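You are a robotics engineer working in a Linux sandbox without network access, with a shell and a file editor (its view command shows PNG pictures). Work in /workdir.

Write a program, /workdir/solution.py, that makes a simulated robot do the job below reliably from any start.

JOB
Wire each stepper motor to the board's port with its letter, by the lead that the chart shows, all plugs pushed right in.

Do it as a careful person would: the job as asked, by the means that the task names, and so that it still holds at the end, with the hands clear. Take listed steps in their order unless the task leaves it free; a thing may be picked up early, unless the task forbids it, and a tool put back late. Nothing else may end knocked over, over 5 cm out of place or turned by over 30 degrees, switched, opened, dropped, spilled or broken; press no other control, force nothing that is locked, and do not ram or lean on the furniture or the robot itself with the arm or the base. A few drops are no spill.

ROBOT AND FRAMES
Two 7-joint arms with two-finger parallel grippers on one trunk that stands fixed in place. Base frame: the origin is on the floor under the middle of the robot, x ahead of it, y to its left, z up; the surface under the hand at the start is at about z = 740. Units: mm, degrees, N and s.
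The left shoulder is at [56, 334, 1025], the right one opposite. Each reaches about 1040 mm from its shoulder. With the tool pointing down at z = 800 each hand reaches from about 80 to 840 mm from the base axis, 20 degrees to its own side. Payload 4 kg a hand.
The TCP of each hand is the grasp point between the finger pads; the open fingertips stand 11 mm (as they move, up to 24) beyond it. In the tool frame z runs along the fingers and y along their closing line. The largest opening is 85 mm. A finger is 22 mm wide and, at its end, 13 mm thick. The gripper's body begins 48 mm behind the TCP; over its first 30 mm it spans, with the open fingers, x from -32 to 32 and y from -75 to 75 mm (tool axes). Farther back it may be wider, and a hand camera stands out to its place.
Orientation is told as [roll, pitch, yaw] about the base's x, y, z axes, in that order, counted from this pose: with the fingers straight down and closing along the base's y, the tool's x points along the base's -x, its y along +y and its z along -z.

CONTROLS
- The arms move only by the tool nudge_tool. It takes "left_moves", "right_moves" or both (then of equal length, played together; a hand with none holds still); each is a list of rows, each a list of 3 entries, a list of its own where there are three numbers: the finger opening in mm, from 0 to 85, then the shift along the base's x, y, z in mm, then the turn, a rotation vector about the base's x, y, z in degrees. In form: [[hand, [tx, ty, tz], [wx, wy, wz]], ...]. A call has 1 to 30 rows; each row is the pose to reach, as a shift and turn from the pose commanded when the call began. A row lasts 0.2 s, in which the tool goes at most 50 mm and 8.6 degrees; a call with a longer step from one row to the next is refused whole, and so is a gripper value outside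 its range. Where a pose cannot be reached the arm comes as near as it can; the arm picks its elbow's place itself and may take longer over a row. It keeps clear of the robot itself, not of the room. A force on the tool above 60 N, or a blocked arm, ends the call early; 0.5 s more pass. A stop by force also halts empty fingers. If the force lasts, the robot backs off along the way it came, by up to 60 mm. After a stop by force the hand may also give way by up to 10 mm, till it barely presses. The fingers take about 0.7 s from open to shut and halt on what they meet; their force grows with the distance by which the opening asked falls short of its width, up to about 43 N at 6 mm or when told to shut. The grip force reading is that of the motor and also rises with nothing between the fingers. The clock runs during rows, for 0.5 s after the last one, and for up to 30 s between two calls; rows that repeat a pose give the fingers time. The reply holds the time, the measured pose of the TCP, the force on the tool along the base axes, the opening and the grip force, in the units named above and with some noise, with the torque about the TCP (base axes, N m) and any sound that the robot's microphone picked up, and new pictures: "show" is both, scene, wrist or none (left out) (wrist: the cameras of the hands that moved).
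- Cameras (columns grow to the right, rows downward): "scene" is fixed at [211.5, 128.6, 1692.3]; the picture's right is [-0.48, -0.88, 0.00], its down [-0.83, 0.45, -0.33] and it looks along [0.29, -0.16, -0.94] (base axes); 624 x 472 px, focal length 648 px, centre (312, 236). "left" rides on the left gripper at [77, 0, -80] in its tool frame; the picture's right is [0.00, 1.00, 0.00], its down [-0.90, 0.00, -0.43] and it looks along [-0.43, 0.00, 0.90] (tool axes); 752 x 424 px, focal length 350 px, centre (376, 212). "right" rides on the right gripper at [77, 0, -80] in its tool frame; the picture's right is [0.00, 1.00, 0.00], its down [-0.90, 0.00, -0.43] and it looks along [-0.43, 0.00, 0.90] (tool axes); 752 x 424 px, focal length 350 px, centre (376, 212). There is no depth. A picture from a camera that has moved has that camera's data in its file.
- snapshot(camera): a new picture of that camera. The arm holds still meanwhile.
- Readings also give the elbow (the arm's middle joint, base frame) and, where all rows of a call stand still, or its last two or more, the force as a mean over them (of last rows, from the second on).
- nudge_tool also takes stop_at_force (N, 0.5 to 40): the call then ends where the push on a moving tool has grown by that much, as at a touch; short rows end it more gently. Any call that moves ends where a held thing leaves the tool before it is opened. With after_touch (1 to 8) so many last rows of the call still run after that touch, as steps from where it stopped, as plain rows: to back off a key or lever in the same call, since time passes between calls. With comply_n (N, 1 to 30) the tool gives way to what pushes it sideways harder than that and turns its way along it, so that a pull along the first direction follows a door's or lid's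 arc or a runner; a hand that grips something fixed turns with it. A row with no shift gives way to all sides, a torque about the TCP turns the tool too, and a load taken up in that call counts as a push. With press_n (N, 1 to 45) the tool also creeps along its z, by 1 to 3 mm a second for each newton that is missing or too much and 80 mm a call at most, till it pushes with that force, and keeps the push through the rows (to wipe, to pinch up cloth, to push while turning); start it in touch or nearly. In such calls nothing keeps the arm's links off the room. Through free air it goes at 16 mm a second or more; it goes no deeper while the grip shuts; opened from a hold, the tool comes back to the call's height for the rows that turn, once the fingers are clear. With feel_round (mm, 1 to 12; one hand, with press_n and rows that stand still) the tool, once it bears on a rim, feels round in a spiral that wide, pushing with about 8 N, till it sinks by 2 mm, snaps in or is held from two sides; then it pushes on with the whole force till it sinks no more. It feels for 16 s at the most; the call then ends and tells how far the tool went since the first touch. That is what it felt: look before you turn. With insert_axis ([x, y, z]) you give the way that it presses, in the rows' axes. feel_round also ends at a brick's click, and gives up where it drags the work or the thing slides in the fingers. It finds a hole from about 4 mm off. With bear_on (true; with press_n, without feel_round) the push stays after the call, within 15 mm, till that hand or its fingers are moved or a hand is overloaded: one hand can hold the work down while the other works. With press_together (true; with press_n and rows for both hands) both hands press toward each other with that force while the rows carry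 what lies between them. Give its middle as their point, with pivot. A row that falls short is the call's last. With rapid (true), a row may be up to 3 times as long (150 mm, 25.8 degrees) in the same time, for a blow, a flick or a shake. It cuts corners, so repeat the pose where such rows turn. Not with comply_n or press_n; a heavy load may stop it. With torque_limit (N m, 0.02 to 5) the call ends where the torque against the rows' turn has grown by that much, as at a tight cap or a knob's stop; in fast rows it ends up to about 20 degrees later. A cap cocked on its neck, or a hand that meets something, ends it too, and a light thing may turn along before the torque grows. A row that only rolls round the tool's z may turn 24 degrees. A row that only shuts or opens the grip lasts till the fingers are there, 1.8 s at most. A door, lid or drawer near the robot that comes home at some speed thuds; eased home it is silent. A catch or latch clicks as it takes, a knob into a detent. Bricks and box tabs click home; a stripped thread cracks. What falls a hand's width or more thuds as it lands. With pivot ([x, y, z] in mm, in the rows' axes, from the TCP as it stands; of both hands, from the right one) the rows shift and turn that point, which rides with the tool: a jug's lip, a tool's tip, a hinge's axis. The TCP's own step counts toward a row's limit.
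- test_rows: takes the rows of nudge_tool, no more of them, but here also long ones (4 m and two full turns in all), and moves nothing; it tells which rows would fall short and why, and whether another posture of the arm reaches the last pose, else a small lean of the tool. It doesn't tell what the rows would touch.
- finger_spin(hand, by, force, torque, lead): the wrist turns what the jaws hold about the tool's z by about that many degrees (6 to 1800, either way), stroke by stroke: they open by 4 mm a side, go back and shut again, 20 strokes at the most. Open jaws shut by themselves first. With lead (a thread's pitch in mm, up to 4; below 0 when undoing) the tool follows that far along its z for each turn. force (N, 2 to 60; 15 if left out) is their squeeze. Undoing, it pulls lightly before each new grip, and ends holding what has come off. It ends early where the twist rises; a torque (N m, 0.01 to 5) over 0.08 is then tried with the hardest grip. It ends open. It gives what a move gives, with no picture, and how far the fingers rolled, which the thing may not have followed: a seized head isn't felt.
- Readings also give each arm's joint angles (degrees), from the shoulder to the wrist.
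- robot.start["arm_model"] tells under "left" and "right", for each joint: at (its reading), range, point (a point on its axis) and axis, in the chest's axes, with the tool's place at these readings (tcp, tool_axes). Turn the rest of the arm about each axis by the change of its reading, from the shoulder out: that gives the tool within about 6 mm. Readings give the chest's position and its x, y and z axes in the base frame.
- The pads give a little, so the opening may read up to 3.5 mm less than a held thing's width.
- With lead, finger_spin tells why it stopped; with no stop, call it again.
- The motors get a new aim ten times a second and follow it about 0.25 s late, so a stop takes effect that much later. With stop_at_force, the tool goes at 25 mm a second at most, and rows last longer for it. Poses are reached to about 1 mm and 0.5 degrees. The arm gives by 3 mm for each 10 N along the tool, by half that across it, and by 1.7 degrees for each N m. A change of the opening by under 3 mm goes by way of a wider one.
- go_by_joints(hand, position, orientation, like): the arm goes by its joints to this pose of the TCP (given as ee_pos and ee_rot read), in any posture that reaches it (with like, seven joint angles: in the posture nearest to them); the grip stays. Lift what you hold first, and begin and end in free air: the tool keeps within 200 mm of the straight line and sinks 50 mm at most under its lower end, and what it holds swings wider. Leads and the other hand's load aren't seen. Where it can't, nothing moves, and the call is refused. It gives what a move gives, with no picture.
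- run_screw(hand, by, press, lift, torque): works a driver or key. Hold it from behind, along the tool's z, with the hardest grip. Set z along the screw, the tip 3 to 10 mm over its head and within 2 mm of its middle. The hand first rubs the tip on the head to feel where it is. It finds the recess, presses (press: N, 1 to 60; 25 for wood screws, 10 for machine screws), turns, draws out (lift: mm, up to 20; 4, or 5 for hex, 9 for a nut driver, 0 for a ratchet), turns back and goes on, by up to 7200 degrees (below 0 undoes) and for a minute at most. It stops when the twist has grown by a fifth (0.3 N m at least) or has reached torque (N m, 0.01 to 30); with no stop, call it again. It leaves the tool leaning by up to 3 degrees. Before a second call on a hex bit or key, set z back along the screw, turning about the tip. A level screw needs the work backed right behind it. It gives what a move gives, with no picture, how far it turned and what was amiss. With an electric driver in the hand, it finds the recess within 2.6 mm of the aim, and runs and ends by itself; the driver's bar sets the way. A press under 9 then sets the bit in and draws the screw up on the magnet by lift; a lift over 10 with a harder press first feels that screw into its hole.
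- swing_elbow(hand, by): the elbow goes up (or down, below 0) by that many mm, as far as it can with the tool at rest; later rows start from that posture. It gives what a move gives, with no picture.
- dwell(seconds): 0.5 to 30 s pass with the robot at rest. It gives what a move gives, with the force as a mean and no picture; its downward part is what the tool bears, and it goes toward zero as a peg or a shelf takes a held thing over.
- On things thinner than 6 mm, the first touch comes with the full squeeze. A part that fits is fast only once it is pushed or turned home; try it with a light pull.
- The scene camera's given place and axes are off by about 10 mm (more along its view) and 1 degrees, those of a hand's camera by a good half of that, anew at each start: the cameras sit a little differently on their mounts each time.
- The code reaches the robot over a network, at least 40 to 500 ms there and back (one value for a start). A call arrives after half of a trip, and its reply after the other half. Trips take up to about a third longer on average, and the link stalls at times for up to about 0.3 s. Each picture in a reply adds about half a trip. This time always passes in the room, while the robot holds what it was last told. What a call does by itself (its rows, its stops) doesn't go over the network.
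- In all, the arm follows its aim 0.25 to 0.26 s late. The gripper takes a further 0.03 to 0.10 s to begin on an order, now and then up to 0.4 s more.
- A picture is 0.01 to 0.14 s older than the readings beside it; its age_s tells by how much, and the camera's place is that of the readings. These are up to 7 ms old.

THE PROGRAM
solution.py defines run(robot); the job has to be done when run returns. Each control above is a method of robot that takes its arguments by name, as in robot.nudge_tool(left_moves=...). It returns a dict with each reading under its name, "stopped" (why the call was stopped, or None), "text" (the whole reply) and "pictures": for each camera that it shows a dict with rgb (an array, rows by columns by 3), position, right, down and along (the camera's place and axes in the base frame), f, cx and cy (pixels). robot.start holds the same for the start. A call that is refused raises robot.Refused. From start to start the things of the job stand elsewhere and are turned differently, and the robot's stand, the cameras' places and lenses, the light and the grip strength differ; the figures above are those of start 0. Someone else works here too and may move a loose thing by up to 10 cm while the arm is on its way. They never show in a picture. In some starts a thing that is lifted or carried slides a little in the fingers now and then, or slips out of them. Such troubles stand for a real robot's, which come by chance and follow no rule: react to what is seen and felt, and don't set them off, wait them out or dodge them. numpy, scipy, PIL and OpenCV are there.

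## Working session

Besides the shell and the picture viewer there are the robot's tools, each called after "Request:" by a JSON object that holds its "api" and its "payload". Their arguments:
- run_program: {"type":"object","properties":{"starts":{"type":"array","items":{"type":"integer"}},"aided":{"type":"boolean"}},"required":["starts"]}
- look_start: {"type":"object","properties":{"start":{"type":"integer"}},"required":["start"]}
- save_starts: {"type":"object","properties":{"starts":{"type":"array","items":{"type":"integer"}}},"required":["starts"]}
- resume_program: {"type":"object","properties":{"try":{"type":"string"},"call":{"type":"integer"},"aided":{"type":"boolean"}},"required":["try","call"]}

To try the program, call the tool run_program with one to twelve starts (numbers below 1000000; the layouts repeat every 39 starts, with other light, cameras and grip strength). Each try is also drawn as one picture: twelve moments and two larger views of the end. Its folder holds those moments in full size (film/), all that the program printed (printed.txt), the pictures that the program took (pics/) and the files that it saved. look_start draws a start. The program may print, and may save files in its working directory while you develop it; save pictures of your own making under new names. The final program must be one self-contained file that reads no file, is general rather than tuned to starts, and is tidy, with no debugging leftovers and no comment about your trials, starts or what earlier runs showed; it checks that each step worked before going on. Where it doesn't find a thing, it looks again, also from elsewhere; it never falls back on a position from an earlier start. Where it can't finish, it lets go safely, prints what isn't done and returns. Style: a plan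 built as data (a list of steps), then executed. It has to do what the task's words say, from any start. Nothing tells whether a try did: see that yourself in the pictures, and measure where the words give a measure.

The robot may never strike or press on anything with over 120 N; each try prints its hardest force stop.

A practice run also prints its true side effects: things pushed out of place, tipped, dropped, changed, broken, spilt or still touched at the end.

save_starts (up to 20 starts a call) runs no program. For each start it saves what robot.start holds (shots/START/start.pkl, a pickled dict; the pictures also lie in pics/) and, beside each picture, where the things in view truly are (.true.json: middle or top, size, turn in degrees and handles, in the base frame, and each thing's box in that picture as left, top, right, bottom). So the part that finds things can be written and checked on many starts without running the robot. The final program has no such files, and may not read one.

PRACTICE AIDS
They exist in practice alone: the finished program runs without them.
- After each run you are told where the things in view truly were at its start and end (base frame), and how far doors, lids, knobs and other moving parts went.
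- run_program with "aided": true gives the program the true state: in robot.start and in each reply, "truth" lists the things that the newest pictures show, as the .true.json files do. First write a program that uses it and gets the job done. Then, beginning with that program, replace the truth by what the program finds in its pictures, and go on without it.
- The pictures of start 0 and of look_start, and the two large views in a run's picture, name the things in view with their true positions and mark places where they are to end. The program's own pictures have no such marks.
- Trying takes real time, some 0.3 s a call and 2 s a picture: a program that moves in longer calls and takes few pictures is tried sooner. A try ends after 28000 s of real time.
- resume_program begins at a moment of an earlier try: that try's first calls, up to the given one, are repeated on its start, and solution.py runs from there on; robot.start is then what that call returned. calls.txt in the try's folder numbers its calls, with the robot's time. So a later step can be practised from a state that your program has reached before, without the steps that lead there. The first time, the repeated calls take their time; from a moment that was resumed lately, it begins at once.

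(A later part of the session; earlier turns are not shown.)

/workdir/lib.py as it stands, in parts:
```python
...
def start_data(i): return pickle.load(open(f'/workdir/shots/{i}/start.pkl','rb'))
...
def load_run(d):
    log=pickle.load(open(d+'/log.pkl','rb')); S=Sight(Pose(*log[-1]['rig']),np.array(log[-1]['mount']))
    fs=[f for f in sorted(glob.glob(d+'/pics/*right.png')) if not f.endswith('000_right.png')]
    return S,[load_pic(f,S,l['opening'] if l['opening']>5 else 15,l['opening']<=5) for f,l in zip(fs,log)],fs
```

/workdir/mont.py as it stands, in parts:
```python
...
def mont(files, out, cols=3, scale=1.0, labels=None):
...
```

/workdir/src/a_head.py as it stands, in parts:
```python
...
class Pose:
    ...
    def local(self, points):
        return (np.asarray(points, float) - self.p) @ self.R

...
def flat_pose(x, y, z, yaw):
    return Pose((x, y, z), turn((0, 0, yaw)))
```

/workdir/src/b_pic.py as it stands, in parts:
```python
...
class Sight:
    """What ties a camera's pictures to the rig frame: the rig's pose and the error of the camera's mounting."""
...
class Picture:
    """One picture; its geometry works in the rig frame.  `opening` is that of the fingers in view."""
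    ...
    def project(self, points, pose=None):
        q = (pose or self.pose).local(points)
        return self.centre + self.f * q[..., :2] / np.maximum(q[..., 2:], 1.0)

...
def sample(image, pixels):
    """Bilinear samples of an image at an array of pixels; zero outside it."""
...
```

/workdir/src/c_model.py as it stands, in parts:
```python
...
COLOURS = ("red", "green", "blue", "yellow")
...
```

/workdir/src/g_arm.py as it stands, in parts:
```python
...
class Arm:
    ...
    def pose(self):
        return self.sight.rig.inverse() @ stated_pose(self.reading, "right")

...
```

```bash
cd /workdir && cat dev/debug.py dev/exp0.py show.sh v.py t4.py t6.py; ls runs; ls runs/012* | head -30
```

```text
def trace(*a):
    with open("log.txt", "a") as f:
        print(*a, file=f)


def debug_pose(P):
    return P.p.round(1).tolist(), Rotation.from_matrix(P.R).as_euler("xyz", degrees=True).round(1).tolist()


def debug_tool(P):
    e = Rotation.from_matrix(P.R @ TOOL_DOWN).as_euler("xyz", degrees=True)
    return "%s y%.1f l%.1f r%.1f" % (P.p.round(1).tolist(), e[2], -e[1], e[0])


def debug_truth(arm):
    return sorted((t["name"][0], arm.sight.rig.local(t["centre"]).round(1).tolist(), round(wrap(t["yaw"] - heading(arm.sight.rig.R[:, 0])) + 90))
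                  for t in arm.reading.get("truth", []) if "plug" in t["name"])


def debug_scene(job):
    for p in job.scene.plugs:
        trace("   seen", p.colour, debug_pose(p.pose), round(p.score, 2), "socket %s" % p.socket if p.socket is not None else "")
    if "truth" in job.arm.reading:
        trace("   truth", debug_truth(job.arm))


def debug_call(arm):
    r = arm.reading; F = arm.sight.rig.R.T @ np.array(r.get("right_mean force", r["right_ft_force"]))
    extra = [x for x in r["text"].split("\n") if not x.startswith(("left_", "right_", "time", "chest", "truth", "stopped", "stops", "right joints allow", "left joints allow"))]
    shot = "right" in (r.get("pictures") or {})
    if shot:
        import pickle
        arm.log = getattr(arm, "log", []) + [dict(t=r["time"], opening=arm.opening, rig=(arm.sight.rig.p, arm.sight.rig.R), mount=arm.sight.mount,
                                                 tool=(arm.pose.p, arm.pose.R), truth=r.get("truth"))]
        pickle.dump(arm.log, open("log.pkl", "wb"))
    trace("      t%.1f" % r["time"], debug_tool(arm.pose), "F", F.round(1).tolist(), "o", r["right_opening"],
          "q", np.round(r["right_joint angles"]).astype(int).tolist(), "PIC%d" % (len(arm.log) - 1) if shot else "", (r["stopped"] or "")[:100], extra or "")
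    if shot and arm.opening < 5 and "truth" in r:
        trace("   truth", [t for t in debug_truth(arm) if np.linalg.norm(t[1] - arm.pose.p) < 45])


def resumed(robot, rig, mount):
    job = Job(Arm(robot))
    job.arm.sight.rig, job.arm.sight.mount = flat_pose(*rig), np.array(mount)
    job.wiring = {0:'blue',1:'red',2:'red',3:'green',4:'blue',5:'yellow',6:'yellow',7:'green'}
    return job


def state(job, tag, colour="yellow"):
    r = job.arm.robot.snapshot(camera="scene")
    trace("STATE", tag, [(job.arm.sight.rig.local(t["centre"]).round().tolist(), t["yaw"], t["tilt"], t["foot_top_z"]) for t in r["truth"] if t["name"] == colour + " plug"],
          np.round(job.arm.reading["right_joint angles"]).tolist())


#!/bin/bash
# compact log view: show.sh RUN [width]; good connects are shortened
grep -v "^STEP survey" $1/log.txt | grep -E "^(STEP (lay|conn|drag)|SETBACK|grasp|closer|in hand|pushed|felt|move|NOTE)|heard: (pop|thud|[^s])|out of reach|PIC" | sed -E 's/np.float64//g; s/np.int64//g' | python3 -c "
import sys,re
out=[];pic=''
for l in sys.stdin:
    l=l.strip()
    m=re.search(r'PIC(\d+)',l)
    if m: pic=m.group(1)
    if l.startswith('t') and re.match(r't\d',l):
        h=re.search(r\"(heard: [^']*|out of reach)\",l)
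        if h and out and h.group(1)!='heard: snap': out[-1].append('!'+h.group(1))
        continue
    if l.startswith('STEP'): out.append([l[5:].replace(' (','').replace(',)','')+' @'+pic]); continue
    if out: out[-1].append(re.sub(r'\.\d\b','',l.replace(', ',',').replace('heard: ','')) if l.startswith(('grasp','move')) else l.replace(', ',',').replace('heard: ',''))
for o in out:
    s=' | '.join(o)
    if o[0].startswith('conn') and 'snap' in s and not any(k in s for k in ('felt','SETBACK','!','NOTE')):
        g=[x for x in o if x.startswith('grasp')][0]; s=o[0]+' ok '+g[6:]
    elif len(o)==1: continue
    print(s[:int('${2:-300}')])
"
# v.py run:pic ... -> v/a.png (pictures turned upright)
from lib import *
from mont import mont
import sys
ims=[];labs=[];cache={}
for a in sys.argv[2:]:
    r,ks=a.split(':')
    if r not in cache: cache[r]=load_run('runs/'+r)
    for k in ks.split(','):
        ims.append(bgr(cache[r][1][int(k)])[::-1,::-1].copy()); labs.append(r[4:].replace('start','')+':'+k)
mont(ims,'v/a.png',3 if len(ims)>4 else 2,float(sys.argv[1]),labels=labs)
from lib import *
import sys
class FakeRobot:
    def __init__(s): s.start=start_data(0)
W={0:'blue',1:'red',2:'red',3:'green',4:'blue',5:'yellow',6:'yellow',7:'green'}
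def job_at(d,k):
  S,P,fs=load_run(d)
  arm=Arm(FakeRobot()); arm.sight=S; job=Job(arm)
  V=P[k:k+3]
  job.scene=Scene(V,[p for c in COLOURS for p in find_plugs(V,c)]); job.wiring=W
  return job
if __name__=='__main__':
  job=job_at(sys.argv[1],int(sys.argv[2])); arm=job.arm; t=time.time()
  print([(s.action.__name__,s.arguments) for s in wiring_plan(job) if s.arguments],round(time.time()-t,1))
  for s in open_sockets(job):
      p=job.plug_for(s); g=next(grasps_for_socket(arm,job.scene,p,s),None); t=time.time()
      print(s,p.colour,debug_pose(p.pose),g and (debug_tool(g[0].pose),g[0].opening,round(float(g[0].cost),2)))
      if not g: list(itertools.islice(moves_to_free(arm,job.scene,p),2))
  from mont import mont
  mont([draw(p,job.scene.plugs) for p in job.scene.pictures[1:2]],'v/a.png',1,0.75)
from lib import *
rigs=pickle.load(open('rigs.pkl','rb')); print(type(rigs), rigs[0])
W={0:'blue',1:'red',2:'red',3:'green',4:'blue',5:'yellow',6:'yellow',7:'green'}
def rig_of(i):
    r=rigs[i]; return flat_pose(r[0],r[1],740,r[2]) if len(r)==3 else None
002_start1
004_start0
005_start0
006_start0
007_start0
008_start1
008_start14
008_start18
008_start28
009_start0
009_start1
009_start14
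009_start28
010_start12
010_start14
010_start18
010_start28
010_start6
010_start9
011_start18
012_start16
012_start17
012_start18
012_start20
012_start21
012_start24
012_start32
012_start35
012_start36
012_start6
013_start16
runs/012_start16:
calls.txt
film
film.png
log.pkl
log.txt
pics
printed.txt
solution.py

runs/012_start17:
calls.txt
film
film.png
log.pkl
log.txt
pics
printed.txt
solution.py

runs/012_start18:
calls.txt
film
film.png
log.pkl
log.txt
pics
printed.txt
solution.py
```

```bash
cd /workdir && cat lib.py mont.py && cat > t7.py <<'E'
from lib import *
rigs=pickle.load(open('rigs.pkl','rb'))
for i in range(39):
    r=rigs[i]; P=flat_pose(r[0],r[1],740,r[2])
    import glob,json
    T={}
    for f in glob.glob(f'shots/{i}/**/*.true.json',recursive=True):
        for t in json.load(open(f)) if isinstance(json.load(open(f)),list) else json.load(open(f))['things']:
            if 'plug' in t['name']: T[tuple(t['centre'])]=t
    s=[]
    for c in COLOURS:
        q=sorted([(P.local(t['centre']).round().astype(int).tolist()) for t in T.values() if t['name'].startswith(c)])
        s.append(c[0]+' '+' '.join('%d,%d'%(x,y)+('' if z<9 else '^%d'%z) for x,y,z in q))
    print(i,' | '.join(s))
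E
python3 t7.py
```

```text
import glob,pickle,json,time
for f in sorted(glob.glob('/workdir/src/*.py')): exec(compile(open(f).read(),f,'exec'))
exec(open('/workdir/dev/debug.py').read()); trace=print
def start_data(i): return pickle.load(open(f'/workdir/shots/{i}/start.pkl','rb'))
def truth(i):
    T={}
    for c in ['scene','left','right']:
        for t in json.load(open(f'/workdir/shots/{i}/pics/000_{c}.true.json'))['things']:
            T[(t['name'],tuple(t.get('centre',t.get('top',()))))]=t
    return list(T.values())
def load_data(path):
    c=json.load(open(path.replace('.png','.json'))); c['rgb']=cv2.imread(path)[:,:,::-1].copy(); return c
def load_pic(path,sight,opening=None,holding=False): return Picture(load_data(path),sight,opening,holding)
def bgr(p): return np.clip(p.rgb[:,:,::-1],0,255).astype(np.uint8).copy()
def eul(P): return Rotation.from_matrix(P.R).as_euler('xyz',degrees=True).round(1)
def draw(p,plugs,s=2):
    im=cv2.resize(bgr(p),None,fx=s,fy=s); im=(im*(0.6+0.4*cv2.resize(p.open_view,None,fx=s,fy=s))[...,None]).astype(np.uint8)
    I=lambda q:tuple(np.round((q+.5)*s-.5).astype(int).tolist())
    for pl in plugs:
        for q in expected_edges(p,PLUGS[pl.colour],pl.pose,1)[1]: cv2.circle(im,I(q),0,(255,0,255),-1)
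        if pl.cable is not None:
            for q,w in zip(p.project(pl.cable),pl.cable): cv2.circle(im,I(q),1+int(w[2]/10),(255,255,255),1)
    return im

def load_run(d):
    log=pickle.load(open(d+'/log.pkl','rb')); S=Sight(Pose(*log[-1]['rig']),np.array(log[-1]['mount']))
    fs=[f for f in sorted(glob.glob(d+'/pics/*right.png')) if not f.endswith('000_right.png')]
    return S,[load_pic(f,S,l['opening'] if l['opening']>5 else 15,l['opening']<=5) for f,l in zip(fs,log)],fs
import sys, cv2, numpy as np
def mont(files, out, cols=3, scale=1.0, labels=None):
    ims=[cv2.imread(f) if isinstance(f,str) else f for f in files]
    ims=[cv2.resize(i,None,fx=scale,fy=scale,interpolation=cv2.INTER_AREA if scale<1 else cv2.INTER_CUBIC) if scale!=1 else i.copy() for i in ims]
    h=max(i.shape[0] for i in ims); w=max(i.shape[1] for i in ims)
    rows=(len(ims)+cols-1)//cols
    M=np.zeros((rows*h,cols*w,3),np.uint8)
    for k,i in enumerate(ims):
        if labels: cv2.putText(i,str(labels[k]),(4,16),0,0.55,(255,0,255),2)
        M[(k//cols)*h:(k//cols)*h+i.shape[0],(k%cols)*w:(k%cols)*w+i.shape[1]]=i
    cv2.imwrite(out,M)
def crop(f,x0,y0,x1,y1,s,grid=10,gain=1.0):
    im=cv2.imread(f) if isinstance(f,str) else f
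    c=cv2.resize(im[y0:y1,x0:x1],None,fx=s,fy=s,interpolation=cv2.INTER_CUBIC)
    c=np.clip(c*gain,0,255).astype(np.uint8)
    if grid:
        for x in range((x0+grid-1)//grid*grid,x1,grid):
            X=int((x-x0+.5)*s); cv2.line(c,(X,0),(X,8),(0,255,255),1)
            if x%(2*grid)==0: cv2.putText(c,str(x),(X-12,20),0,0.4,(0,255,255),1)
        for y in range((y0+grid-1)//grid*grid,y1,grid):
            Y=int((y-y0+.5)*s); cv2.line(c,(0,Y),(8,Y),(0,255,255),1)
            if y%(2*grid)==0: cv2.putText(c,str(y),(10,Y+4),0,0.4,(0,255,255),1)
    return c
0 r -68,-49 283,-149 | g -72,-138 288,-197 | b -189,-54 175,-65 | y -194,-136 166,-170
1 r -114,-39 251,-49 | g -126,-183 238,-149 | b -188,-70 177,-72 | y -185,-105 179,-130
2 r -261,-112 76,-238 | g -107,-115 257,-118 | b -248,-18 112,-83 | y -186,-105 166,-167
3 r -218,-207 125,-93 | g -157,-233 208,-220 | b -140,-60 201,-189 | y -86,-106 271,-185
4 r -235,-59 124,-112 | g -110,-193 252,-148 | b -182,-96 163,-31 | y -94,-33 264,-99
5 r -254,-96 104,-167 | g -53,-190 312,-183 | b -185,-40 180,-46 | y -111,-100 254,-106
6 r -253,-85 108,-29 | g -209,-198 155,-221 | b -112,-135 238,-31 | y -20,-19 336,38
7 r -168,-228 191,-164 | g -82,-130 270,-39 | b -164,-53 198,-89 | y -244,-48 121,-31
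8 r -228,-183 135,-151 | g -86,-223 274,-156 | b -234,-32 130,-59 | y -84,-33 281,-49
9 r -244,-65 111,-144 | g -93,-158^11 259,-71 | b -162,-64 200,-36 | y -145,-143 218,-154
10 r -212,-166 152,-138 | g -63,-216 297,-156 | b -211,-83 150,-22 | y -66,-111 288,-22
11 r -231,-187 134,-168 | g -38,-227 325,-193 | b -146,-66 210,-143 | y -231,-105 131,-78
12 r -198,-163 167,-146 | g -151,-220 213,-197 | b -241,-86 116,-24 | y -90,-11 268,-79
13 r -116,-177 248,-175 | g -189,-227 175,-201 | b -243,-119 111,-28 | y -238,-45 119,-115
14 r -182,-189 181,-151 | g -58,-198 304,-154 | b -178,-76 187,-50 | y -201,-138 163,-110
15 r -221,-140 144,-156 | g -134,-189 231,-191 | b -90,-50 275,-56 | y -100,-130 265,-123
16 r -80,-179 283,-147 | g -254,-212 111,-215 | b -94,-133 261,-47 | y -189,-26 176,-23
17 r -250,-152 115,-159 | g -97,-216 262,-153 | b -125,-42 240,-27 | y -214,-102 152,-108
18 r -268,-151 87,-219 | g -100,-148 264,-144 | b -172,-90 184,-152^11 | y -78,-93 281,-166
19 r -229,-171 134,-136 | g -68,-225 295,-184 | b -75,-59 289,-76 | y -121,-120 244,-112
20 r -215,-135 149,-158 | g -137,-207 228,-205 | b -236,-34 130,-30 | y -121,-120 244,-107
21 r -234,-158 127,-214 | g -112,-246 233,-152 | b -184,-53 181,-57 | y -111,-17 254,-22
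22 r -99,-146 246,-37 | g -113,-196 251,-169 | b -196,-57 163,-83 | y -139,-34 215,-120
23 r -109,-148 257,-151 | g -211,-225 153,-194 | b -173,-60 192,-40 | y -191,-132 173,-114
24 r -163,-187 199,-235 | g -70,-223 281,-124 | b -217,-98 144,-39 | y -82,-37 283,-20
25 r -243,-192 86,-66^9 | g -75,-148 286,-192 | b -134,-45 225,-113 | y -170,-119 189,-173
26 r -215,-224 142,-147 | g -82,-150 281,-108 | b -225,-53 139,-50 | y -146,-126 218,-110^9
27 r -206,-174 160,-167 | g -122,-195 243,-179 | b -163,-72 201,-45 | y -87,-108 274,-50
28 r -236,-107 97,-196^11 | g -187,-205 178,-180 | b -71,-80 292,-59 | y -39,-210 305,-132
29 r -111,-149 254,-171 | g -160,-194 202,-233 | b -154,-88 197,-60 | y -69,-45 282,-128
30 r -112,-167 252,-138 | g -79,-206 286,-215 | b -134,-74 230,-45 | y -234,-124 131,-119
31 r -266,-232 90,-152 | g -179,-152 180,-203 | b -176,-53 190,-63 | y -213,-129 150,-97
32 r -61,-123 290,-111 | g -100,-201 225,-65 | b -257,-81 106,-47 | y -78,-42 285,3
33 r -234,-97 125,-155 | g -205,-225 159,-238 | b -215,-58 150,-60 | y -250,-163 108,-95
34 r -86,-159 251,-20 | g -74,-211 290,-182 | b -167,-28 188,-90 | y -191,-133 170,-109
35 r -71,-10 274,-119 | g -159,-206 205,-209 | b -150,-157 178,-46 | y -250,-46 109,-101
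36 r -166,-149 199,-146 | g -65,-196 299,-208 | b -198,-40 167,-20 | y -85,-132 272,-57
37 r -133,-167 227,-229 | g -229,-222 136,-224 | b -138,-69 226,-31 | y -214,-165 147,-111
38 r -257,-46 90,-155 | g 120,-211 | b -123,-66 241,-51 | y -178,-127 186,-94
```

```bash
cd /workdir && cat runs/012_start*/log.txt | grep "seen" | awk '{for(i=1;i<=NF;i++) if($i ~ /\]\)$/){print $(i+1); break}}' | sort -n | awk '{b=int($1*10)/10; c[b]++} END{for(k in c) print k,c[k]}' | sort -n | tr '\n' ';'; echo; grep -E "seen red|^STEP (lay|conn)|SETBACK" runs/012_start32/log.txt | cut -c1-120 | head -50
```

```text
0 4;1.1 1;1.2 6;1.3 5;1.4 7;1.5 15;1.6 447;1.7 497;
   seen red ([-66.3, -119.1, 6.5], [-3.8, -0.1, 158.5]) 1.78 
   seen red ([286.5, -113.2, 6.0], [0.2, -1.3, 16.7]) 1.72 
STEP connect (6,)
   seen red ([-66.3, -119.2, 6.5], [-3.1, -0.3, 158.4]) 1.78 
   seen red ([285.8, -113.4, 6.5], [0.1, -1.2, 16.6]) 1.69 
STEP connect (5,)
   seen red ([-66.3, -119.2, 6.6], [-3.0, 0.2, 158.5]) 1.78 
   seen red ([286.7, -112.9, 5.4], [0.3, -1.3, 16.7]) 1.72 
STEP connect (0,)
   seen red ([285.8, -113.4, 6.7], [0.2, -1.1, 16.6]) 1.71 
   seen red ([-66.5, -119.3, 7.2], [-3.6, 0.1, 158.3]) 1.47 
STEP connect (4,)
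SETBACK the fingers shut to 0.0 mm
   seen red ([286.5, -112.8, 6.1], [0.7, -1.3, 16.2]) 1.71 
   seen red ([-66.7, -119.1, 7.1], [-3.6, -0.9, 158.7]) 1.46 
STEP lay_free (4,)
   seen red ([-66.0, -119.2, 6.1], [-2.9, -0.6, 157.8]) 1.78 
   seen red ([286.7, -113.0, 5.8], [0.3, -1.3, 16.4]) 1.69 
STEP connect (4,)
   seen red ([286.6, -113.1, 6.3], [0.4, -1.2, 16.3]) 1.7 
   seen red ([-66.1, -119.2, 6.0], [-4.2, -0.4, 157.6]) 1.45 
STEP connect (7,)
   seen red ([-57.9, -123.5, 6.7], [-1.5, -0.2, 174.1]) 1.7 
   seen red ([300.4, -108.7, 8.0], [1.7, 4.3, -1.9]) 1.63 
STEP connect (3,)
   seen red ([303.6, -105.5, 7.6], [1.9, 2.9, 1.5]) 1.66 
   seen red ([-228.4, -265.4, 7.6], [-0.9, -0.9, -15.1]) 1.17 
STEP connect (1,)
SETBACK the red plug is no longer where it lay
   seen red ([303.5, -105.7, 7.3], [1.2, 2.7, 1.1]) 1.63 
   seen red ([-368.7, -89.2, 15.5], [0.2, 1.0, 5.7]) 1.22 
STEP connect (1,)
SETBACK the red plug is no longer where it lay
   seen red ([302.7, -105.9, 8.5], [1.6, 2.9, 1.9]) 1.73 
   seen red ([-356.6, -94.9, 36.0], [0.0, 0.0, 0.0]) 1.27 
STEP connect (1,)
SETBACK the red plug is no longer where it lay
   seen red ([304.1, -105.3, 6.7], [1.2, 2.7, 1.1]) 1.66 
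   seen red ([-371.9, -85.2, 16.0], [0.0, 0.0, -8.0]) 1.26 
STEP lay_free (1,)
SETBACK the red plug is no longer where it lay
   seen red ([302.6, -106.1, 8.7], [2.2, 3.5, 1.5]) 1.58 
   seen red ([-368.3, -88.1, 20.2], [0.4, 0.1, -4.1]) 1.23 
STEP lay_free (1,)
SETBACK the red plug is no longer where it lay
   seen red ([303.9, -105.2, 7.0], [1.8, 2.7, 1.8]) 1.69 
   seen red ([-375.3, -86.4, 13.0], [90.5, -0.2, -3.6]) 1.29 
STEP connect (2,)
   seen red ([-68.7, -83.2, 8.9], [86.7, -4.1, 162.3]) 1.77 
   seen red ([-54.1, -11.4, 41.4], [1.9, -4.4, 92.2]) 1.66 socket 2
```

View /workdir/runs/012_start32/film.png

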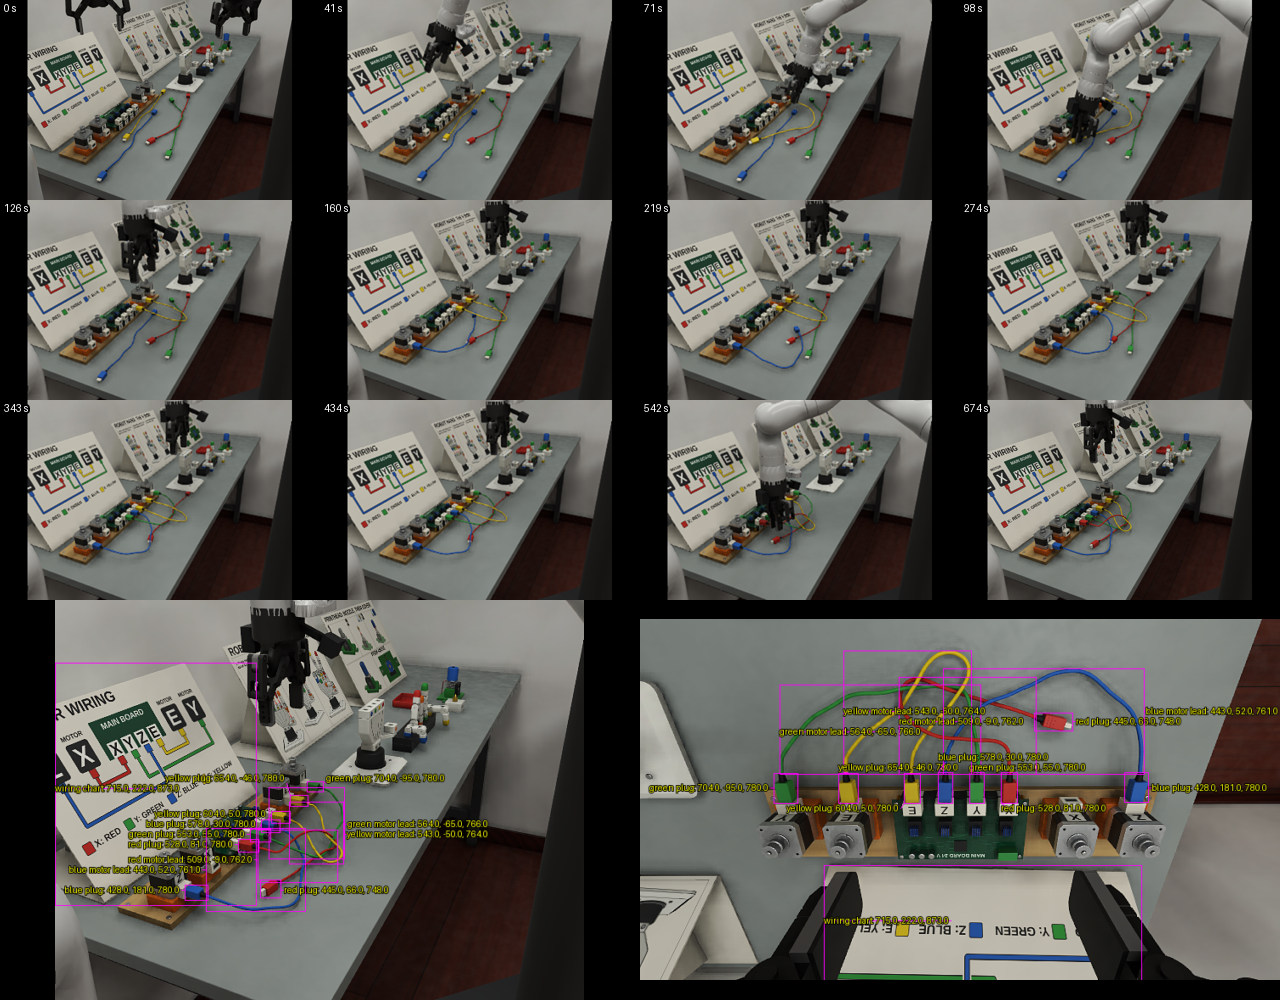

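```bash
cd /workdir && cat > t8.py <<'E'
from lib import *
from mont import mont
import sys
rigs=pickle.load(open('rigs.pkl','rb'))
ims=[]
ids=[int(a) for a in sys.argv[1:]]
for i in ids:
    r=rigs[i]; S=Sight(flat_pose(r[0],r[1],740,r[2]))
    p=Picture(start_data(i)['pictures']['scene'],S)
    X,Y=np.meshgrid(np.arange(-420,460,2.5),np.arange(140,-340,-2.5))
    im=np.clip(sample(p.rgb,p.project(np.dstack([X,Y,0*X])))[:,:,::-1],0,255).astype(np.uint8).copy()
    cv2.line(im,(0,int(405/2.5)),(400,int(405/2.5)),(0,255,255),1); cv2.line(im,(int(110/2.5),0),(int(110/2.5),400),(0,255,255),1)
    ims.append(im)
mont(ims,'v/a.png',4,1.0,labels=ids)
E
python3 t8.py 0 2 3 5 6 9 12 14 16 18 21 24 28 31 33 37
```

```text
(no output)
```

View /workdir/v/a.png

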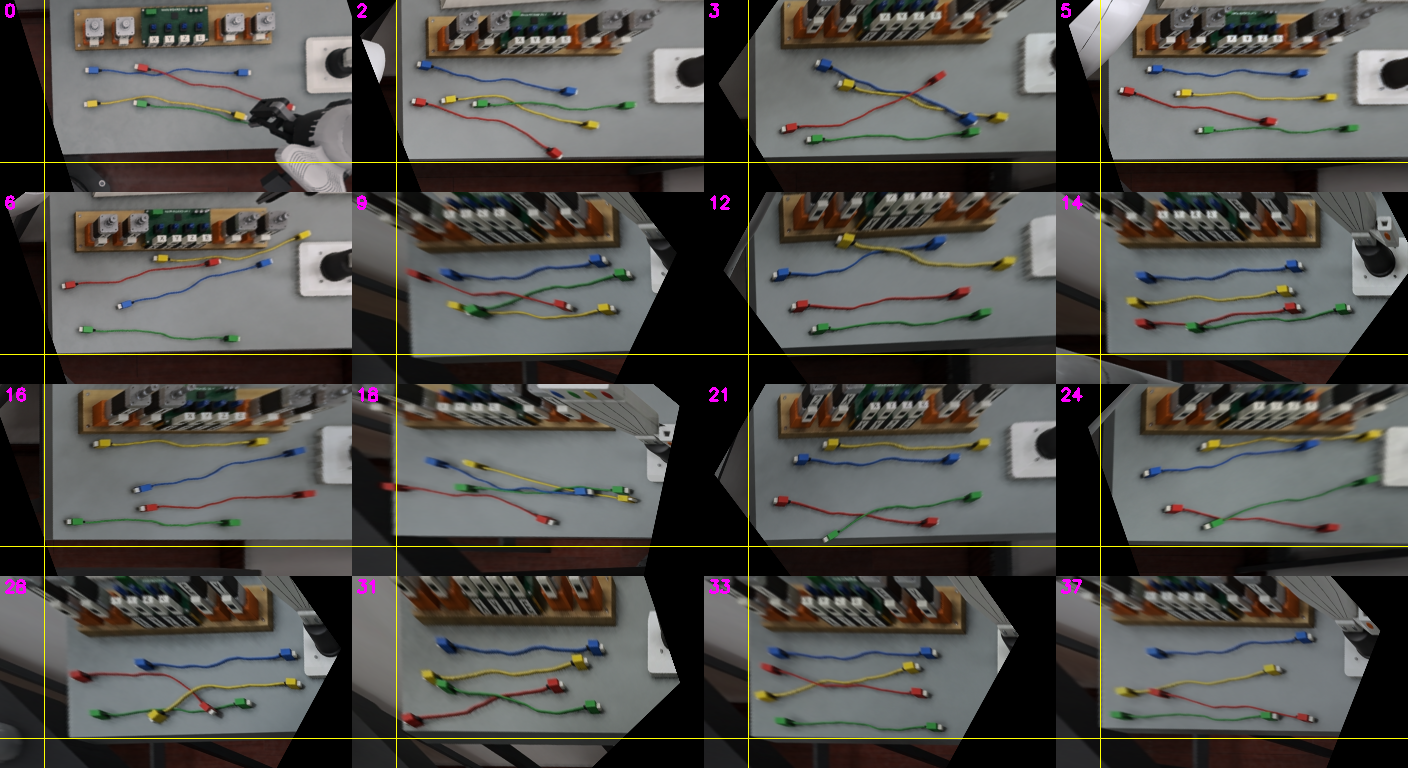

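```bash
cd /workdir && cat > t9.py <<'E'
from lib import *
from mont import mont
import sys
ims=[]
def top(pics,cell=1.5,z=0):
    X,Y=np.meshgrid(np.arange(-360,380,cell),np.arange(70,-300,-cell)); Q=np.dstack([X,Y,0*X+z])
    im=np.zeros(X.shape+(3,),np.float32); best=np.full(X.shape,1e9)
    for p in pics:
        px=p.project(Q); ok=sample(p.open_view,px)>0.5; d=np.linalg.norm(Q[...,:2]-p.pose.p[:2],axis=-1)
        u=ok&(d<best); im[u]=sample(p.rgb,px)[u]; best[u]=d[u]
    im=np.clip(im[:,:,::-1],0,255).astype(np.uint8).copy()
    for x in range(-300,400,100): cv2.line(im,(int((x+360)/cell),0),(int((x+360)/cell),6),(0,255,255),1); cv2.line(im,(int((x+360)/cell),im.shape[0]-6),(int((x+360)/cell),im.shape[0]),(0,255,255),1)
    for y in range(-250,50,50): cv2.line(im,(0,int((70-y)/cell)),(8,int((70-y)/cell)),(0,255,255),1)
    return im
if __name__=='__main__':
  for n in (6,16,17,18,20,21,24,32,35,36):
    S,P,fs=load_run(f'runs/012_start{n}')
    im=top(P[6:9],1.0).astype(int); g=(im.min(2)>75)&(im.max(2)-im.min(2)<40)
    f=[70-np.nonzero(cv2.blur(g[:,x+360-20:x+360+20].astype(np.float32),(1,1)).mean(1)[280:]<0.3)[0][0]-280 for x in (-200,0,200)]
    l=[np.nonzero(g[70-y-15:70-y+15,:150].mean(0)<0.3)[0].max(initial=0)-360 for y in (-60,-200)]
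    print(n,[int(a) for a in f],[int(a) for a in l])
E
python3 t9.py
```

```text
6 [-257, -257, -257] [-300, -300]
16 [-214, -221, -258] [-300, -300]
17 [-257, -257, -257] [-300, -300]
18 [-258, -257, -257] [-301, -301]
20 [-257, -257, -257] [-300, -301]
21 [-258, -258, -257] [-301, -301]
24 [-257, -257, -220] [-300, -300]
32 [-257, -258, -257] [-301, -301]
35 [-257, -210, -217] [-301, -301]
36 [-254, -253, -214] [-300, -300]
```

```bash
cd /workdir && cat g.py | head -30; ./show.sh runs/012_start16 230 | head -24; ./show.sh runs/012_start6 230 | head -12
```

```text
import re,glob,sys,numpy as np
rows=[]
for f in sorted(glob.glob('runs/01[0-9]_*/log.txt')+glob.glob('runs/0[2-9][0-9]_*/log.txt')):
    if len(sys.argv)>1 and not re.search(sys.argv[1],f): continue
    L=open(f).read().replace('np.float64','').split('\n')
    for i,l in enumerate(L):
        m=re.match(r'grasp (\w+) \[(.*?)\] y(\S+) l(\S+) r(\S+) (\d+) (\S+) (\S+)',l)
        if not m or float(m.group(7))>0: continue
        if not L[i+2].startswith('closer') or 'SETBACK' in L[i+3]: continue
        P=np.array(eval(re.search(r'\(\[(.*?)\]',L[i+2]).group(1)))
        T=[re.match(r'\s+t\S+ \[(.*?)\] y(\S+) l(\S+) r(\S+) F (\[.*?\]) o (\S+)',x) for x in L[i+4:i+6]]
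        if not all(T): continue
        from scipy.spatial.transform import Rotation
        t=T[0]; R=Rotation.from_euler('xyz',(float(t.group(4)),-float(t.group(3)),float(t.group(2))),degrees=True).as_matrix()@np.diag([-1,1,-1.])
        p=np.array(eval(t.group(1))); tip=p+24.3*R[:,2]; q=(P-p)@R
        rows.append((abs(float(m.group(5))),float(m.group(4)),round(tip[2],1),round(p[2]-eval(m.group(2))[2],1),round(q[1]*np.sign(R[2,1]+1e-9),1),round(24.3-q[2],1),float(T[1].group(6)),'STOP' if 'stopped' in L[i+4] else '',f[5:-8],round(P[2],1)))
print('roll lean tipz dz side depth width')
for r in sorted(rows):
    if r[0]>0 or r[2]>6.5 or not 14<r[6]<16: print(*r)
a=np.array([r[:7] for r in rows]); print(len(rows),'dz',a[:,3].mean(),a[:,3].std(),'side',a[:,4].std())
lay_free6 @8 | move [-265,-175,31] y-179 l-0 r-16 | grasp yellow [-185,-35,30] y-179 l-0 r-16 24 0 6.34 | closer yellow 1.76 [2.2 5.6] [0.96 0.98 0.95 0.86] ([-189.7,-27.5,5.5],[-3.8,-1.1,179.9]) | SETBACK the fingers shut to 0.0 
lay_free6 @12 | move [-266,-170,32] y176 l-0 r-22 | grasp yellow [-186,-30,31] y176 l-0 r-22 24 0 8.78 | closer yellow 1.76 [1.4 5.7] [0.97 0.96 0.92 0.75] ([-190.0,-19.6,5.9],[-2.3,-1.3,177.0]) | SETBACK the fingers shut to 0.1 m
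connect0 @16 ok blue [-87,-134,26] y-167 l8 r0 24 0 0.17
connect4 @21 ok blue [70,-124,26] y21 l8 r-0 24 0 0.17
connect1 @26 ok red [-74,-181,26] y-175 l8 r0 24 0 0.17
connect2 @31 ok red [145,-170,26] y-2 l8 r-0 24 0 0.17
connect7 @36 ok green [108,-213,28] y-0 l-0 r-9 24 0 3.47
connect3 @41 ok green [-57,-217,28] y-167 l-0 r9 24 0 3.17
lay_free6 @46 | move [128,-73,32] y1 l10 r16 | grasp yellow [168,-33,31] y1 l10 r16 20 0 7.32 | closer yellow 1.75 [2.2 4.6] [0.95 0.92 0.98 0.92] ([175.9,-25.5,6.4],[3.9,-0.8,0.7])
lay_free5 @50 | move [233,-225,26] y5 l-0 r0 | grasp yellow [133,-65,25] y5 l-0 r0 24 0 0.83 | closer yellow 1.76 [1.  4.4] [0.96 0.99 0.94 0.92] ([136.4,-64.7,6.2],[4.2,-1.2,4.1])
lay_free5 @54 | move [247,-232,27] y161 l15 r0 | grasp yellow [207,-212,26] y161 l15 r0 18 28 3.56 | closer cable yellow [0.  0.  0.  0.1 1.  1.  1.  1.  1.  1.  1.  0.8 0.2 0.  0.  0.  0. ]
connect6 @58 ok yellow [281,-244,26] y-21 l8 r-0 24 0 0.17
lay_free6 @8 | move [178,-124,27] y22 l15 r0 | grasp yellow [298,15,26] y22 l15 r0 18 12 3.14 | closer cable yellow [0.  0.  0.  0.  0.2 0.9 1.  1.  1.  1.  1.  1.  0.8 0.2 0.  0.  0. ]
lay_free5 @12 | move [229,-229,25] y131 l-0 r0 | grasp yellow [189,-109,24] y131 l-0 r0 18 76 3.61 | closer cable yellow [0.  0.  0.  0.  0.1 0.3 0.9 1.  1.  1.  1.  1.  1.  0.8 0.3 0.  0. ] | NOTE doubtful ['yellow'] | NOTE doubt
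lay_free5 @19 | move [-44,-101,36] y131 l-0 r-60 | grasp yellow [49,-49,29] y131 l-0 r0 24 0 0.84 | closer yellow 1.76 [ 3.7 89.3] [0.95 0.87 0.76 0.25 0.79 0.96 0.94] ([47.6,-46.5,7.3],[88.5,-0.3,131.5]) | NOTE doubtful ['yellow'
connect1 @26 | grasp red [-248,-84,26] y-172 l8 r0 24 0 0.17 | closer red 1.76 [2.8 3.7] [0.99 0.99 1.   0.   1.   0.99 0.94] ([-254.7,-85.0,6.8],[-3.1,-0.9,-171.9]) | in hand ([-0.4,0.0,-0.1],[-0.7,-1.3,0.0]) [0.88] [-3.1  0.  20
connect2 @34 | grasp red [121,-52,32] y-2 l-0 r9 24 0 4.87 | closer red 1.76 [2.1 7.2] [0.99 0.98 1.   0.99 0.99 0.   1.  ] ([125.4,-48.9,6.9],[2.1,0.4,-2.6]) | SETBACK the fingers shut to 0.1 mm | NOTE doubtful ['yellow'] | NOTE 
connect2 @41 | grasp red [111,-36,30] y10 l24 r9 24 0 6.23 | closer red 1.52 [2.  7.5] [0.97 0.98 1.   0.   0.99 0.95 0.86] ([124.5,-29.4,6.6],[3.0,0.4,10.5]) | in hand ([0.6,0.0,0.5],[-1.5,-0.6,0.0]) [0.9] [-5.2  0.  27.8] | !hea
connect0 @49 | grasp blue [-112,-189,29] y-160 l-0 r0 24 0 1.21 | closer blue 1.76 [2.2 7.6] [0.91 0.95 0.97 0.   0.   0.   0.87] ([-115.3,-190.6,6.7],[-1.9,-0.1,-160.3]) | in hand ([-0.5,0.0,-0.1],[-1.0,-1.5,0.0]) [0.84] [-2.4  0
connect4 @57 | grasp blue [79,-115,26] y19 l8 r0 24 0 0.17 | closer blue 1.76 [1.4 8.7] [1.   0.98 0.98 1.   1.   0.   0.98] ([85.9,-113.3,6.5],[1.3,-0.1,19.5]) | in hand ([0.0,0.0,0.0],[0.4,-1.2,-0.0]) [0.91] [-5.1  0.  21.6] | p
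connect7 @65 | grasp green [142,-228,26] y-3 l8 r-0 24 0 0.17 | closer green 1.75 [2.8 3.6] [0.81 1.   1.   0.   0.   0.   0.86] ([148.8,-228.6,7.0],[-0.1,0.3,-3.4]) | in hand ([-0.2,-0.0,-0.1],[-0.1,-1.3,-0.0]) [0.84] [-2.8 -0.  
connect3 @73 | grasp green [-62,-204,26] y-168 l8 r0 24 0 0.17 | closer green 1.76 [1. 9.] [1.   0.99 0.92 0.   0.   0.   0.97] ([-68.9,-206.1,6.6],[-1.2,0.7,-167.9]) | in hand ([0.0,0.0,0.0],[-0.3,-1.4,0.0]) [0.85] [-3.9  0.  21.
```

```bash
cd /workdir && grep -A9 -m3 "^grasp" runs/012_start16/log.txt | cut -c1-200; cat pairs.py | head -30
```

```text
grasp yellow [-185.9, -35.0, 30.1] y-179.9 l-0.0 r-16.0 24 0.0 6.34
      t68.1 [-187.2, -48.0, 69.8] y-179.9 l0.1 r-16.2 F [-0.4, 0.6, -0.8] o 24.1 q [0, 52, -62, 116, -100, -57, -17] PIC9  
closer yellow 1.76 [2.2 5.6] [0.96 0.98 0.95 0.86] ([-189.7, -27.5, 5.5], [-3.8, -1.1, 179.9])
      t69.5 [-186.7, -40.6, 53.4] y-179.9 l-0.1 r-15.7 F [-0.9, 0.9, 0.4] o 24.1 q [1, 54, -61, 115, -99, -56, -17]   
      t71.3 [-185.4, -35.0, 29.3] y-179.9 l-0.0 r-16.2 F [0.1, 0.1, 0.5] o 24.1 q [1, 57, -58, 115, -94, -55, -20]   
      t73.0 [-186.8, -35.5, 35.1] y-179.8 l-0.0 r-16.5 F [1.0, -1.7, 8.5] o 0.0 q [1, 56, -59, 115, -94, -55, -20]   
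SETBACK the fingers shut to 0.0 mm
      t74.8 [-186.8, -35.5, 34.2] y-179.8 l0.1 r-16.5 F [0.2, -0.3, 0.4] o 23.8 q [2, 56, -59, 115, -94, -55, -20]   
      t76.2 [-184.9, -49.6, 76.4] y-179.7 l-0.1 r-16.1 F [0.1, 0.7, -0.2] o 23.8 q [0, 51, -63, 116, -102, -57, -16]   
STEP survey ()
--
grasp yellow [-186.8, -30.5, 31.4] y176.7 l-0.0 r-22.0 24 0.0 8.78
      t99.7 [-187.0, -45.8, 69.9] y176.7 l-0.0 r-21.9 F [0.2, 0.2, -0.4] o 23.8 q [3, 53, -63, 119, -92, -62, -30] PIC13  
closer yellow 1.76 [1.4 5.7] [0.97 0.96 0.92 0.75] ([-190.0, -19.6, 5.9], [-2.3, -1.3, 177.0])
      t101.3 [-187.8, -38.7, 53.2] y176.7 l0.0 r-21.8 F [0.4, -0.0, 0.3] o 23.8 q [3, 56, -62, 118, -90, -62, -31]   
      t103.2 [-186.6, -30.0, 32.2] y176.7 l0.0 r-21.8 F [0.0, 0.1, -0.9] o 23.8 q [4, 58, -59, 118, -86, -60, -32]   
      t105.1 [-187.1, -30.4, 34.4] y176.8 l0.3 r-22.4 F [-0.0, -1.5, 3.2] o 0.1 q [4, 58, -59, 118, -86, -60, -33]   
SETBACK the fingers shut to 0.1 mm
      t106.9 [-187.1, -30.4, 34.6] y176.7 l0.2 r-22.4 F [0.1, -0.1, 0.3] o 24.1 q [4, 58, -59, 118, -86, -60, -33]   
      t108.3 [-188.0, -49.8, 79.4] y176.7 l0.1 r-22.1 F [0.4, 0.5, 0.3] o 24.1 q [3, 52, -64, 119, -94, -62, -30]   
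STEP survey ()
--
grasp blue [-87.8, -134.3, 26.6] y-167.5 l8.0 r0.0 24 0.0 0.17
      t134.5 [-81.0, -133.6, 69.6] y-167.6 l8.1 r-0.3 F [-0.1, 0.3, -0.6] o 24.1 q [-30, 76, -95, 127, -105, -77, 6] PIC17  
closer blue 1.76 [1.4 5.9] [0.98 0.98 0.96 0.98] ([-94.1, -135.6, 6.3], [-1.4, 0.5, -166.7])
      t135.8 [-84.4, -131.8, 49.9] y-167.7 l8.1 r0.3 F [-0.1, -0.6, -0.7] o 24.1 q [-29, 77, -92, 127, -102, -76, 5]   
      t137.6 [-87.4, -133.9, 25.4] y-167.2 l8.0 r0.2 F [-0.5, -0.6, 0.6] o 24.1 q [-28, 80, -89, 128, -98, -75, 4]   
      t139.3 [-87.3, -134.0, 25.8] y-167.2 l8.0 r-0.2 F [0.4, -0.0, 1.4] o 15.3 q [-28, 80, -89, 128, -98, -74, 4]   
      t144.3 [-194.0, -41.8, 59.5] y90.0 l8.1 r0.0 F [0.3, 0.3, -0.3] o 15.3 q [-4, 64, -74, 107, -103, -69, -98] PIC18  
   truth [('b', [-193.9, -35.4, 40.0], 91)]
in hand ([0.2, 0.0, 0.1], [-0.3, -0.0, 0.0]) [0.75] [-4.4  0.  20. ]
      t145.6 [-195.3, -34.6, 58.7] y89.9 l7.8 r0.4 F [0.1, -0.0, 0.4] o 15.3 q [-5, 64, -74, 106, -104, -69, -96]   
import re,glob,numpy as np,pickle
SX=(-195.0, -125.0, -54.0, -18.0, 18.0, 54.0, 125.0, 195.0); W='brrgbyyg'
rows=[]
for f in sorted(glob.glob('runs/009_start0/log.txt')+glob.glob('runs/0[1-9][0-9]_*/log.txt')):
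    L=open(f).read().replace('np.float64','').split('\n'); scenes=[];cur=None;step=None
    for l in L:
        if l.startswith('   seen'):
            if cur is None: cur=[]; scenes.append((step,cur)); step=None
            m=re.match(r'   seen (\w)\w+ \((\[.*?\]), (\[.*?\])\) (\S+) ?(socket \d)?',l); cur.append((m.group(1),np.array(eval(m.group(2))),eval(m.group(3)),m.group(5)))
        else:
            cur=None
            if l.startswith('STEP connect'): cand=int(l[14])
            if l.startswith('pushed'): step=cand
    for (_,a),(s,b) in zip(scenes,scenes[1:]):
        if s is None: continue
        A=[p for p in a if p[0]==W[s]];B=[p for p in b if p[0]==W[s] and not p[3]]
        if len(A)==2 and not any(p[3] for p in A) and len(B)==1:
            side=1 if s in(0,1,3,5) else -1
            A.sort(key=lambda p:side*p[1][0])
            others=max([np.linalg.norm(p[1]-min((q for q in b if q[0]==p[0]),key=lambda q:np.linalg.norm(q[1]-p[1]))[1]) for p in a if p[0]!=W[s] and any(q[0]==p[0] for q in b)],default=0)
            rows.append((s,side,A[0][1][:2],A[1][1][:2],B[0][1][:2],B[0][2][2],others,f[5:-8]))
pickle.dump(rows,open('pairs.pkl','wb'))
for s,side,h,a,b,yaw,o,f in sorted(rows,key=lambda r:(r[1]*(r[3][0]-SX[r[0]]))):
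    m=lambda p:np.round([side*(p[0]-SX[s]),p[1]]).astype(int).tolist()
    print(s,m(h),m(a),m(b),'r',round(np.hypot(b[0]-SX[s],b[1]+60)),'o',round(o),end=' || ')
```

```bash
cd /workdir && python3 g.py
```

```text
roll lean tipz dz side depth width
0.0 -0.0 -0.1 -1.8 -1.3 8.2 12.8  012_start32 8.1
0.0 -0.0 2.2 -0.6 -0.6 5.8 13.2  012_start18 8.0
0.0 -0.0 2.7 0.3 1.0 5.3 13.1  011_start18 8.0
0.0 -0.0 3.8 -1.0 -1.1 4.1 13.1  012_start32 7.9
0.0 -0.0 3.9 -0.9 -0.5 3.4 13.2  012_start6 7.3
0.0 -0.0 5.1 0.3 0.8 2.9 13.3  012_start32 8.0
0.0 -0.0 6.2 1.4 -1.8 1.3 13.0  012_start32 7.5
0.0 8.0 6.9 0.6 -0.2 -1.3 15.3  010_start28 6.1
0.0 8.0 32.8 -1.1 -1.2 4.9 15.4  010_start18 38.3
0.0 10.0 2.9 -0.9 -0.3 4.1 12.6  010_start18 7.4
0.0 10.0 4.6 1.7 0.8 2.3 12.8  010_start18 7.5
0.0 22.0 6.0 -1.0 0.8 3.9 12.8  012_start32 8.7
0.0 22.0 7.8 -1.2 0.5 1.9 13.2  012_start32 8.2
9.0 -0.0 2.7 -1.6 -0.3 3.6 15.9  012_start16 6.2
9.0 -0.0 3.0 -1.3 0.2 3.3 15.0  012_start16 6.3
9.0 -0.0 3.2 -1.1 -0.0 3.1 15.4  012_start24 6.3
9.0 -0.0 5.1 0.8 -1.0 1.9 15.5 STOP 012_start17 6.8
9.0 -0.0 5.5 1.2 2.0 1.4 15.7  010_start14 7.2
9.0 -0.0 8.0 -0.1 -2.0 -1.1 15.6  012_start24 6.6
9.0 -0.0 9.2 1.1 -0.9 -2.2 0.1  012_start6 6.9
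9.0 -0.0 10.2 2.1 -2.3 -2.8 0.1 STOP 012_start36 7.1
9.0 -0.0 10.2 2.1 -1.1 -3.1 0.0  012_start32 7.0
9.0 -0.0 10.3 2.2 -0.8 -3.6 0.0  012_start36 6.6
9.0 8.0 5.4 -0.4 2.4 0.6 16.0  012_start21 7.0
9.0 8.0 5.7 -0.1 1.0 0.2 15.4  010_start9 6.5
9.0 8.0 10.0 0.3 0.7 -3.4 15.1  012_start35 7.3
9.0 8.0 10.5 0.9 0.3 -3.7 15.3  010_start18 7.3
9.0 16.0 6.0 -1.6 -0.0 -1.0 15.6  012_start21 7.0
9.0 16.0 7.3 0.1 -0.2 -1.0 15.5  010_start28 7.1
9.0 16.0 9.5 -1.5 -0.2 -1.6 15.9  010_start6 8.6
9.0 16.0 11.8 0.7 -0.7 -4.2 15.3  012_start32 8.3
9.0 16.0 12.7 1.7 -0.3 -5.3 15.1  010_start12 8.6
9.0 24.0 7.7 -0.8 0.4 -3.4 16.0  012_start6 6.6
9.0 24.0 7.8 -0.7 -0.2 -3.6 15.3  012_start24 6.4
16.0 -0.0 6.0 -0.8 0.6 -0.6 0.0  012_start16 5.5
16.0 -0.0 10.4 0.3 0.7 -4.5 0.0  012_start36 6.2
16.0 -0.0 11.6 1.0 -1.5 -4.6 0.0  012_start36 6.7
16.0 10.0 9.1 -0.1 -1.8 -1.0 14.0  010_start18 7.1
16.0 10.0 9.2 1.1 -1.4 -3.3 15.7  012_start16 6.4
22.0 -0.0 9.6 0.8 -0.3 -3.9 0.1  012_start16 5.9
146 dz -0.08356164383561644 0.9114963910282761 side 1.0260020206456344
```

```bash
cd /workdir && cat > t10.py <<'E'
from t9 import *
ims=[]
for d in sys.argv[1:]:
    S,P,fs=load_run('runs/'+d)
    ims.append(top(P[-3:],1.8,15))
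mont(ims,'v/a.png',3,1.0,labels=sys.argv[1:])
E
python3 t10.py 010_start6 010_start9 010_start12 010_start14 010_start28 012_start17 012_start18 012_start20 012_start21 012_start24 012_start35 012_start36
```

```text
(no output)
```

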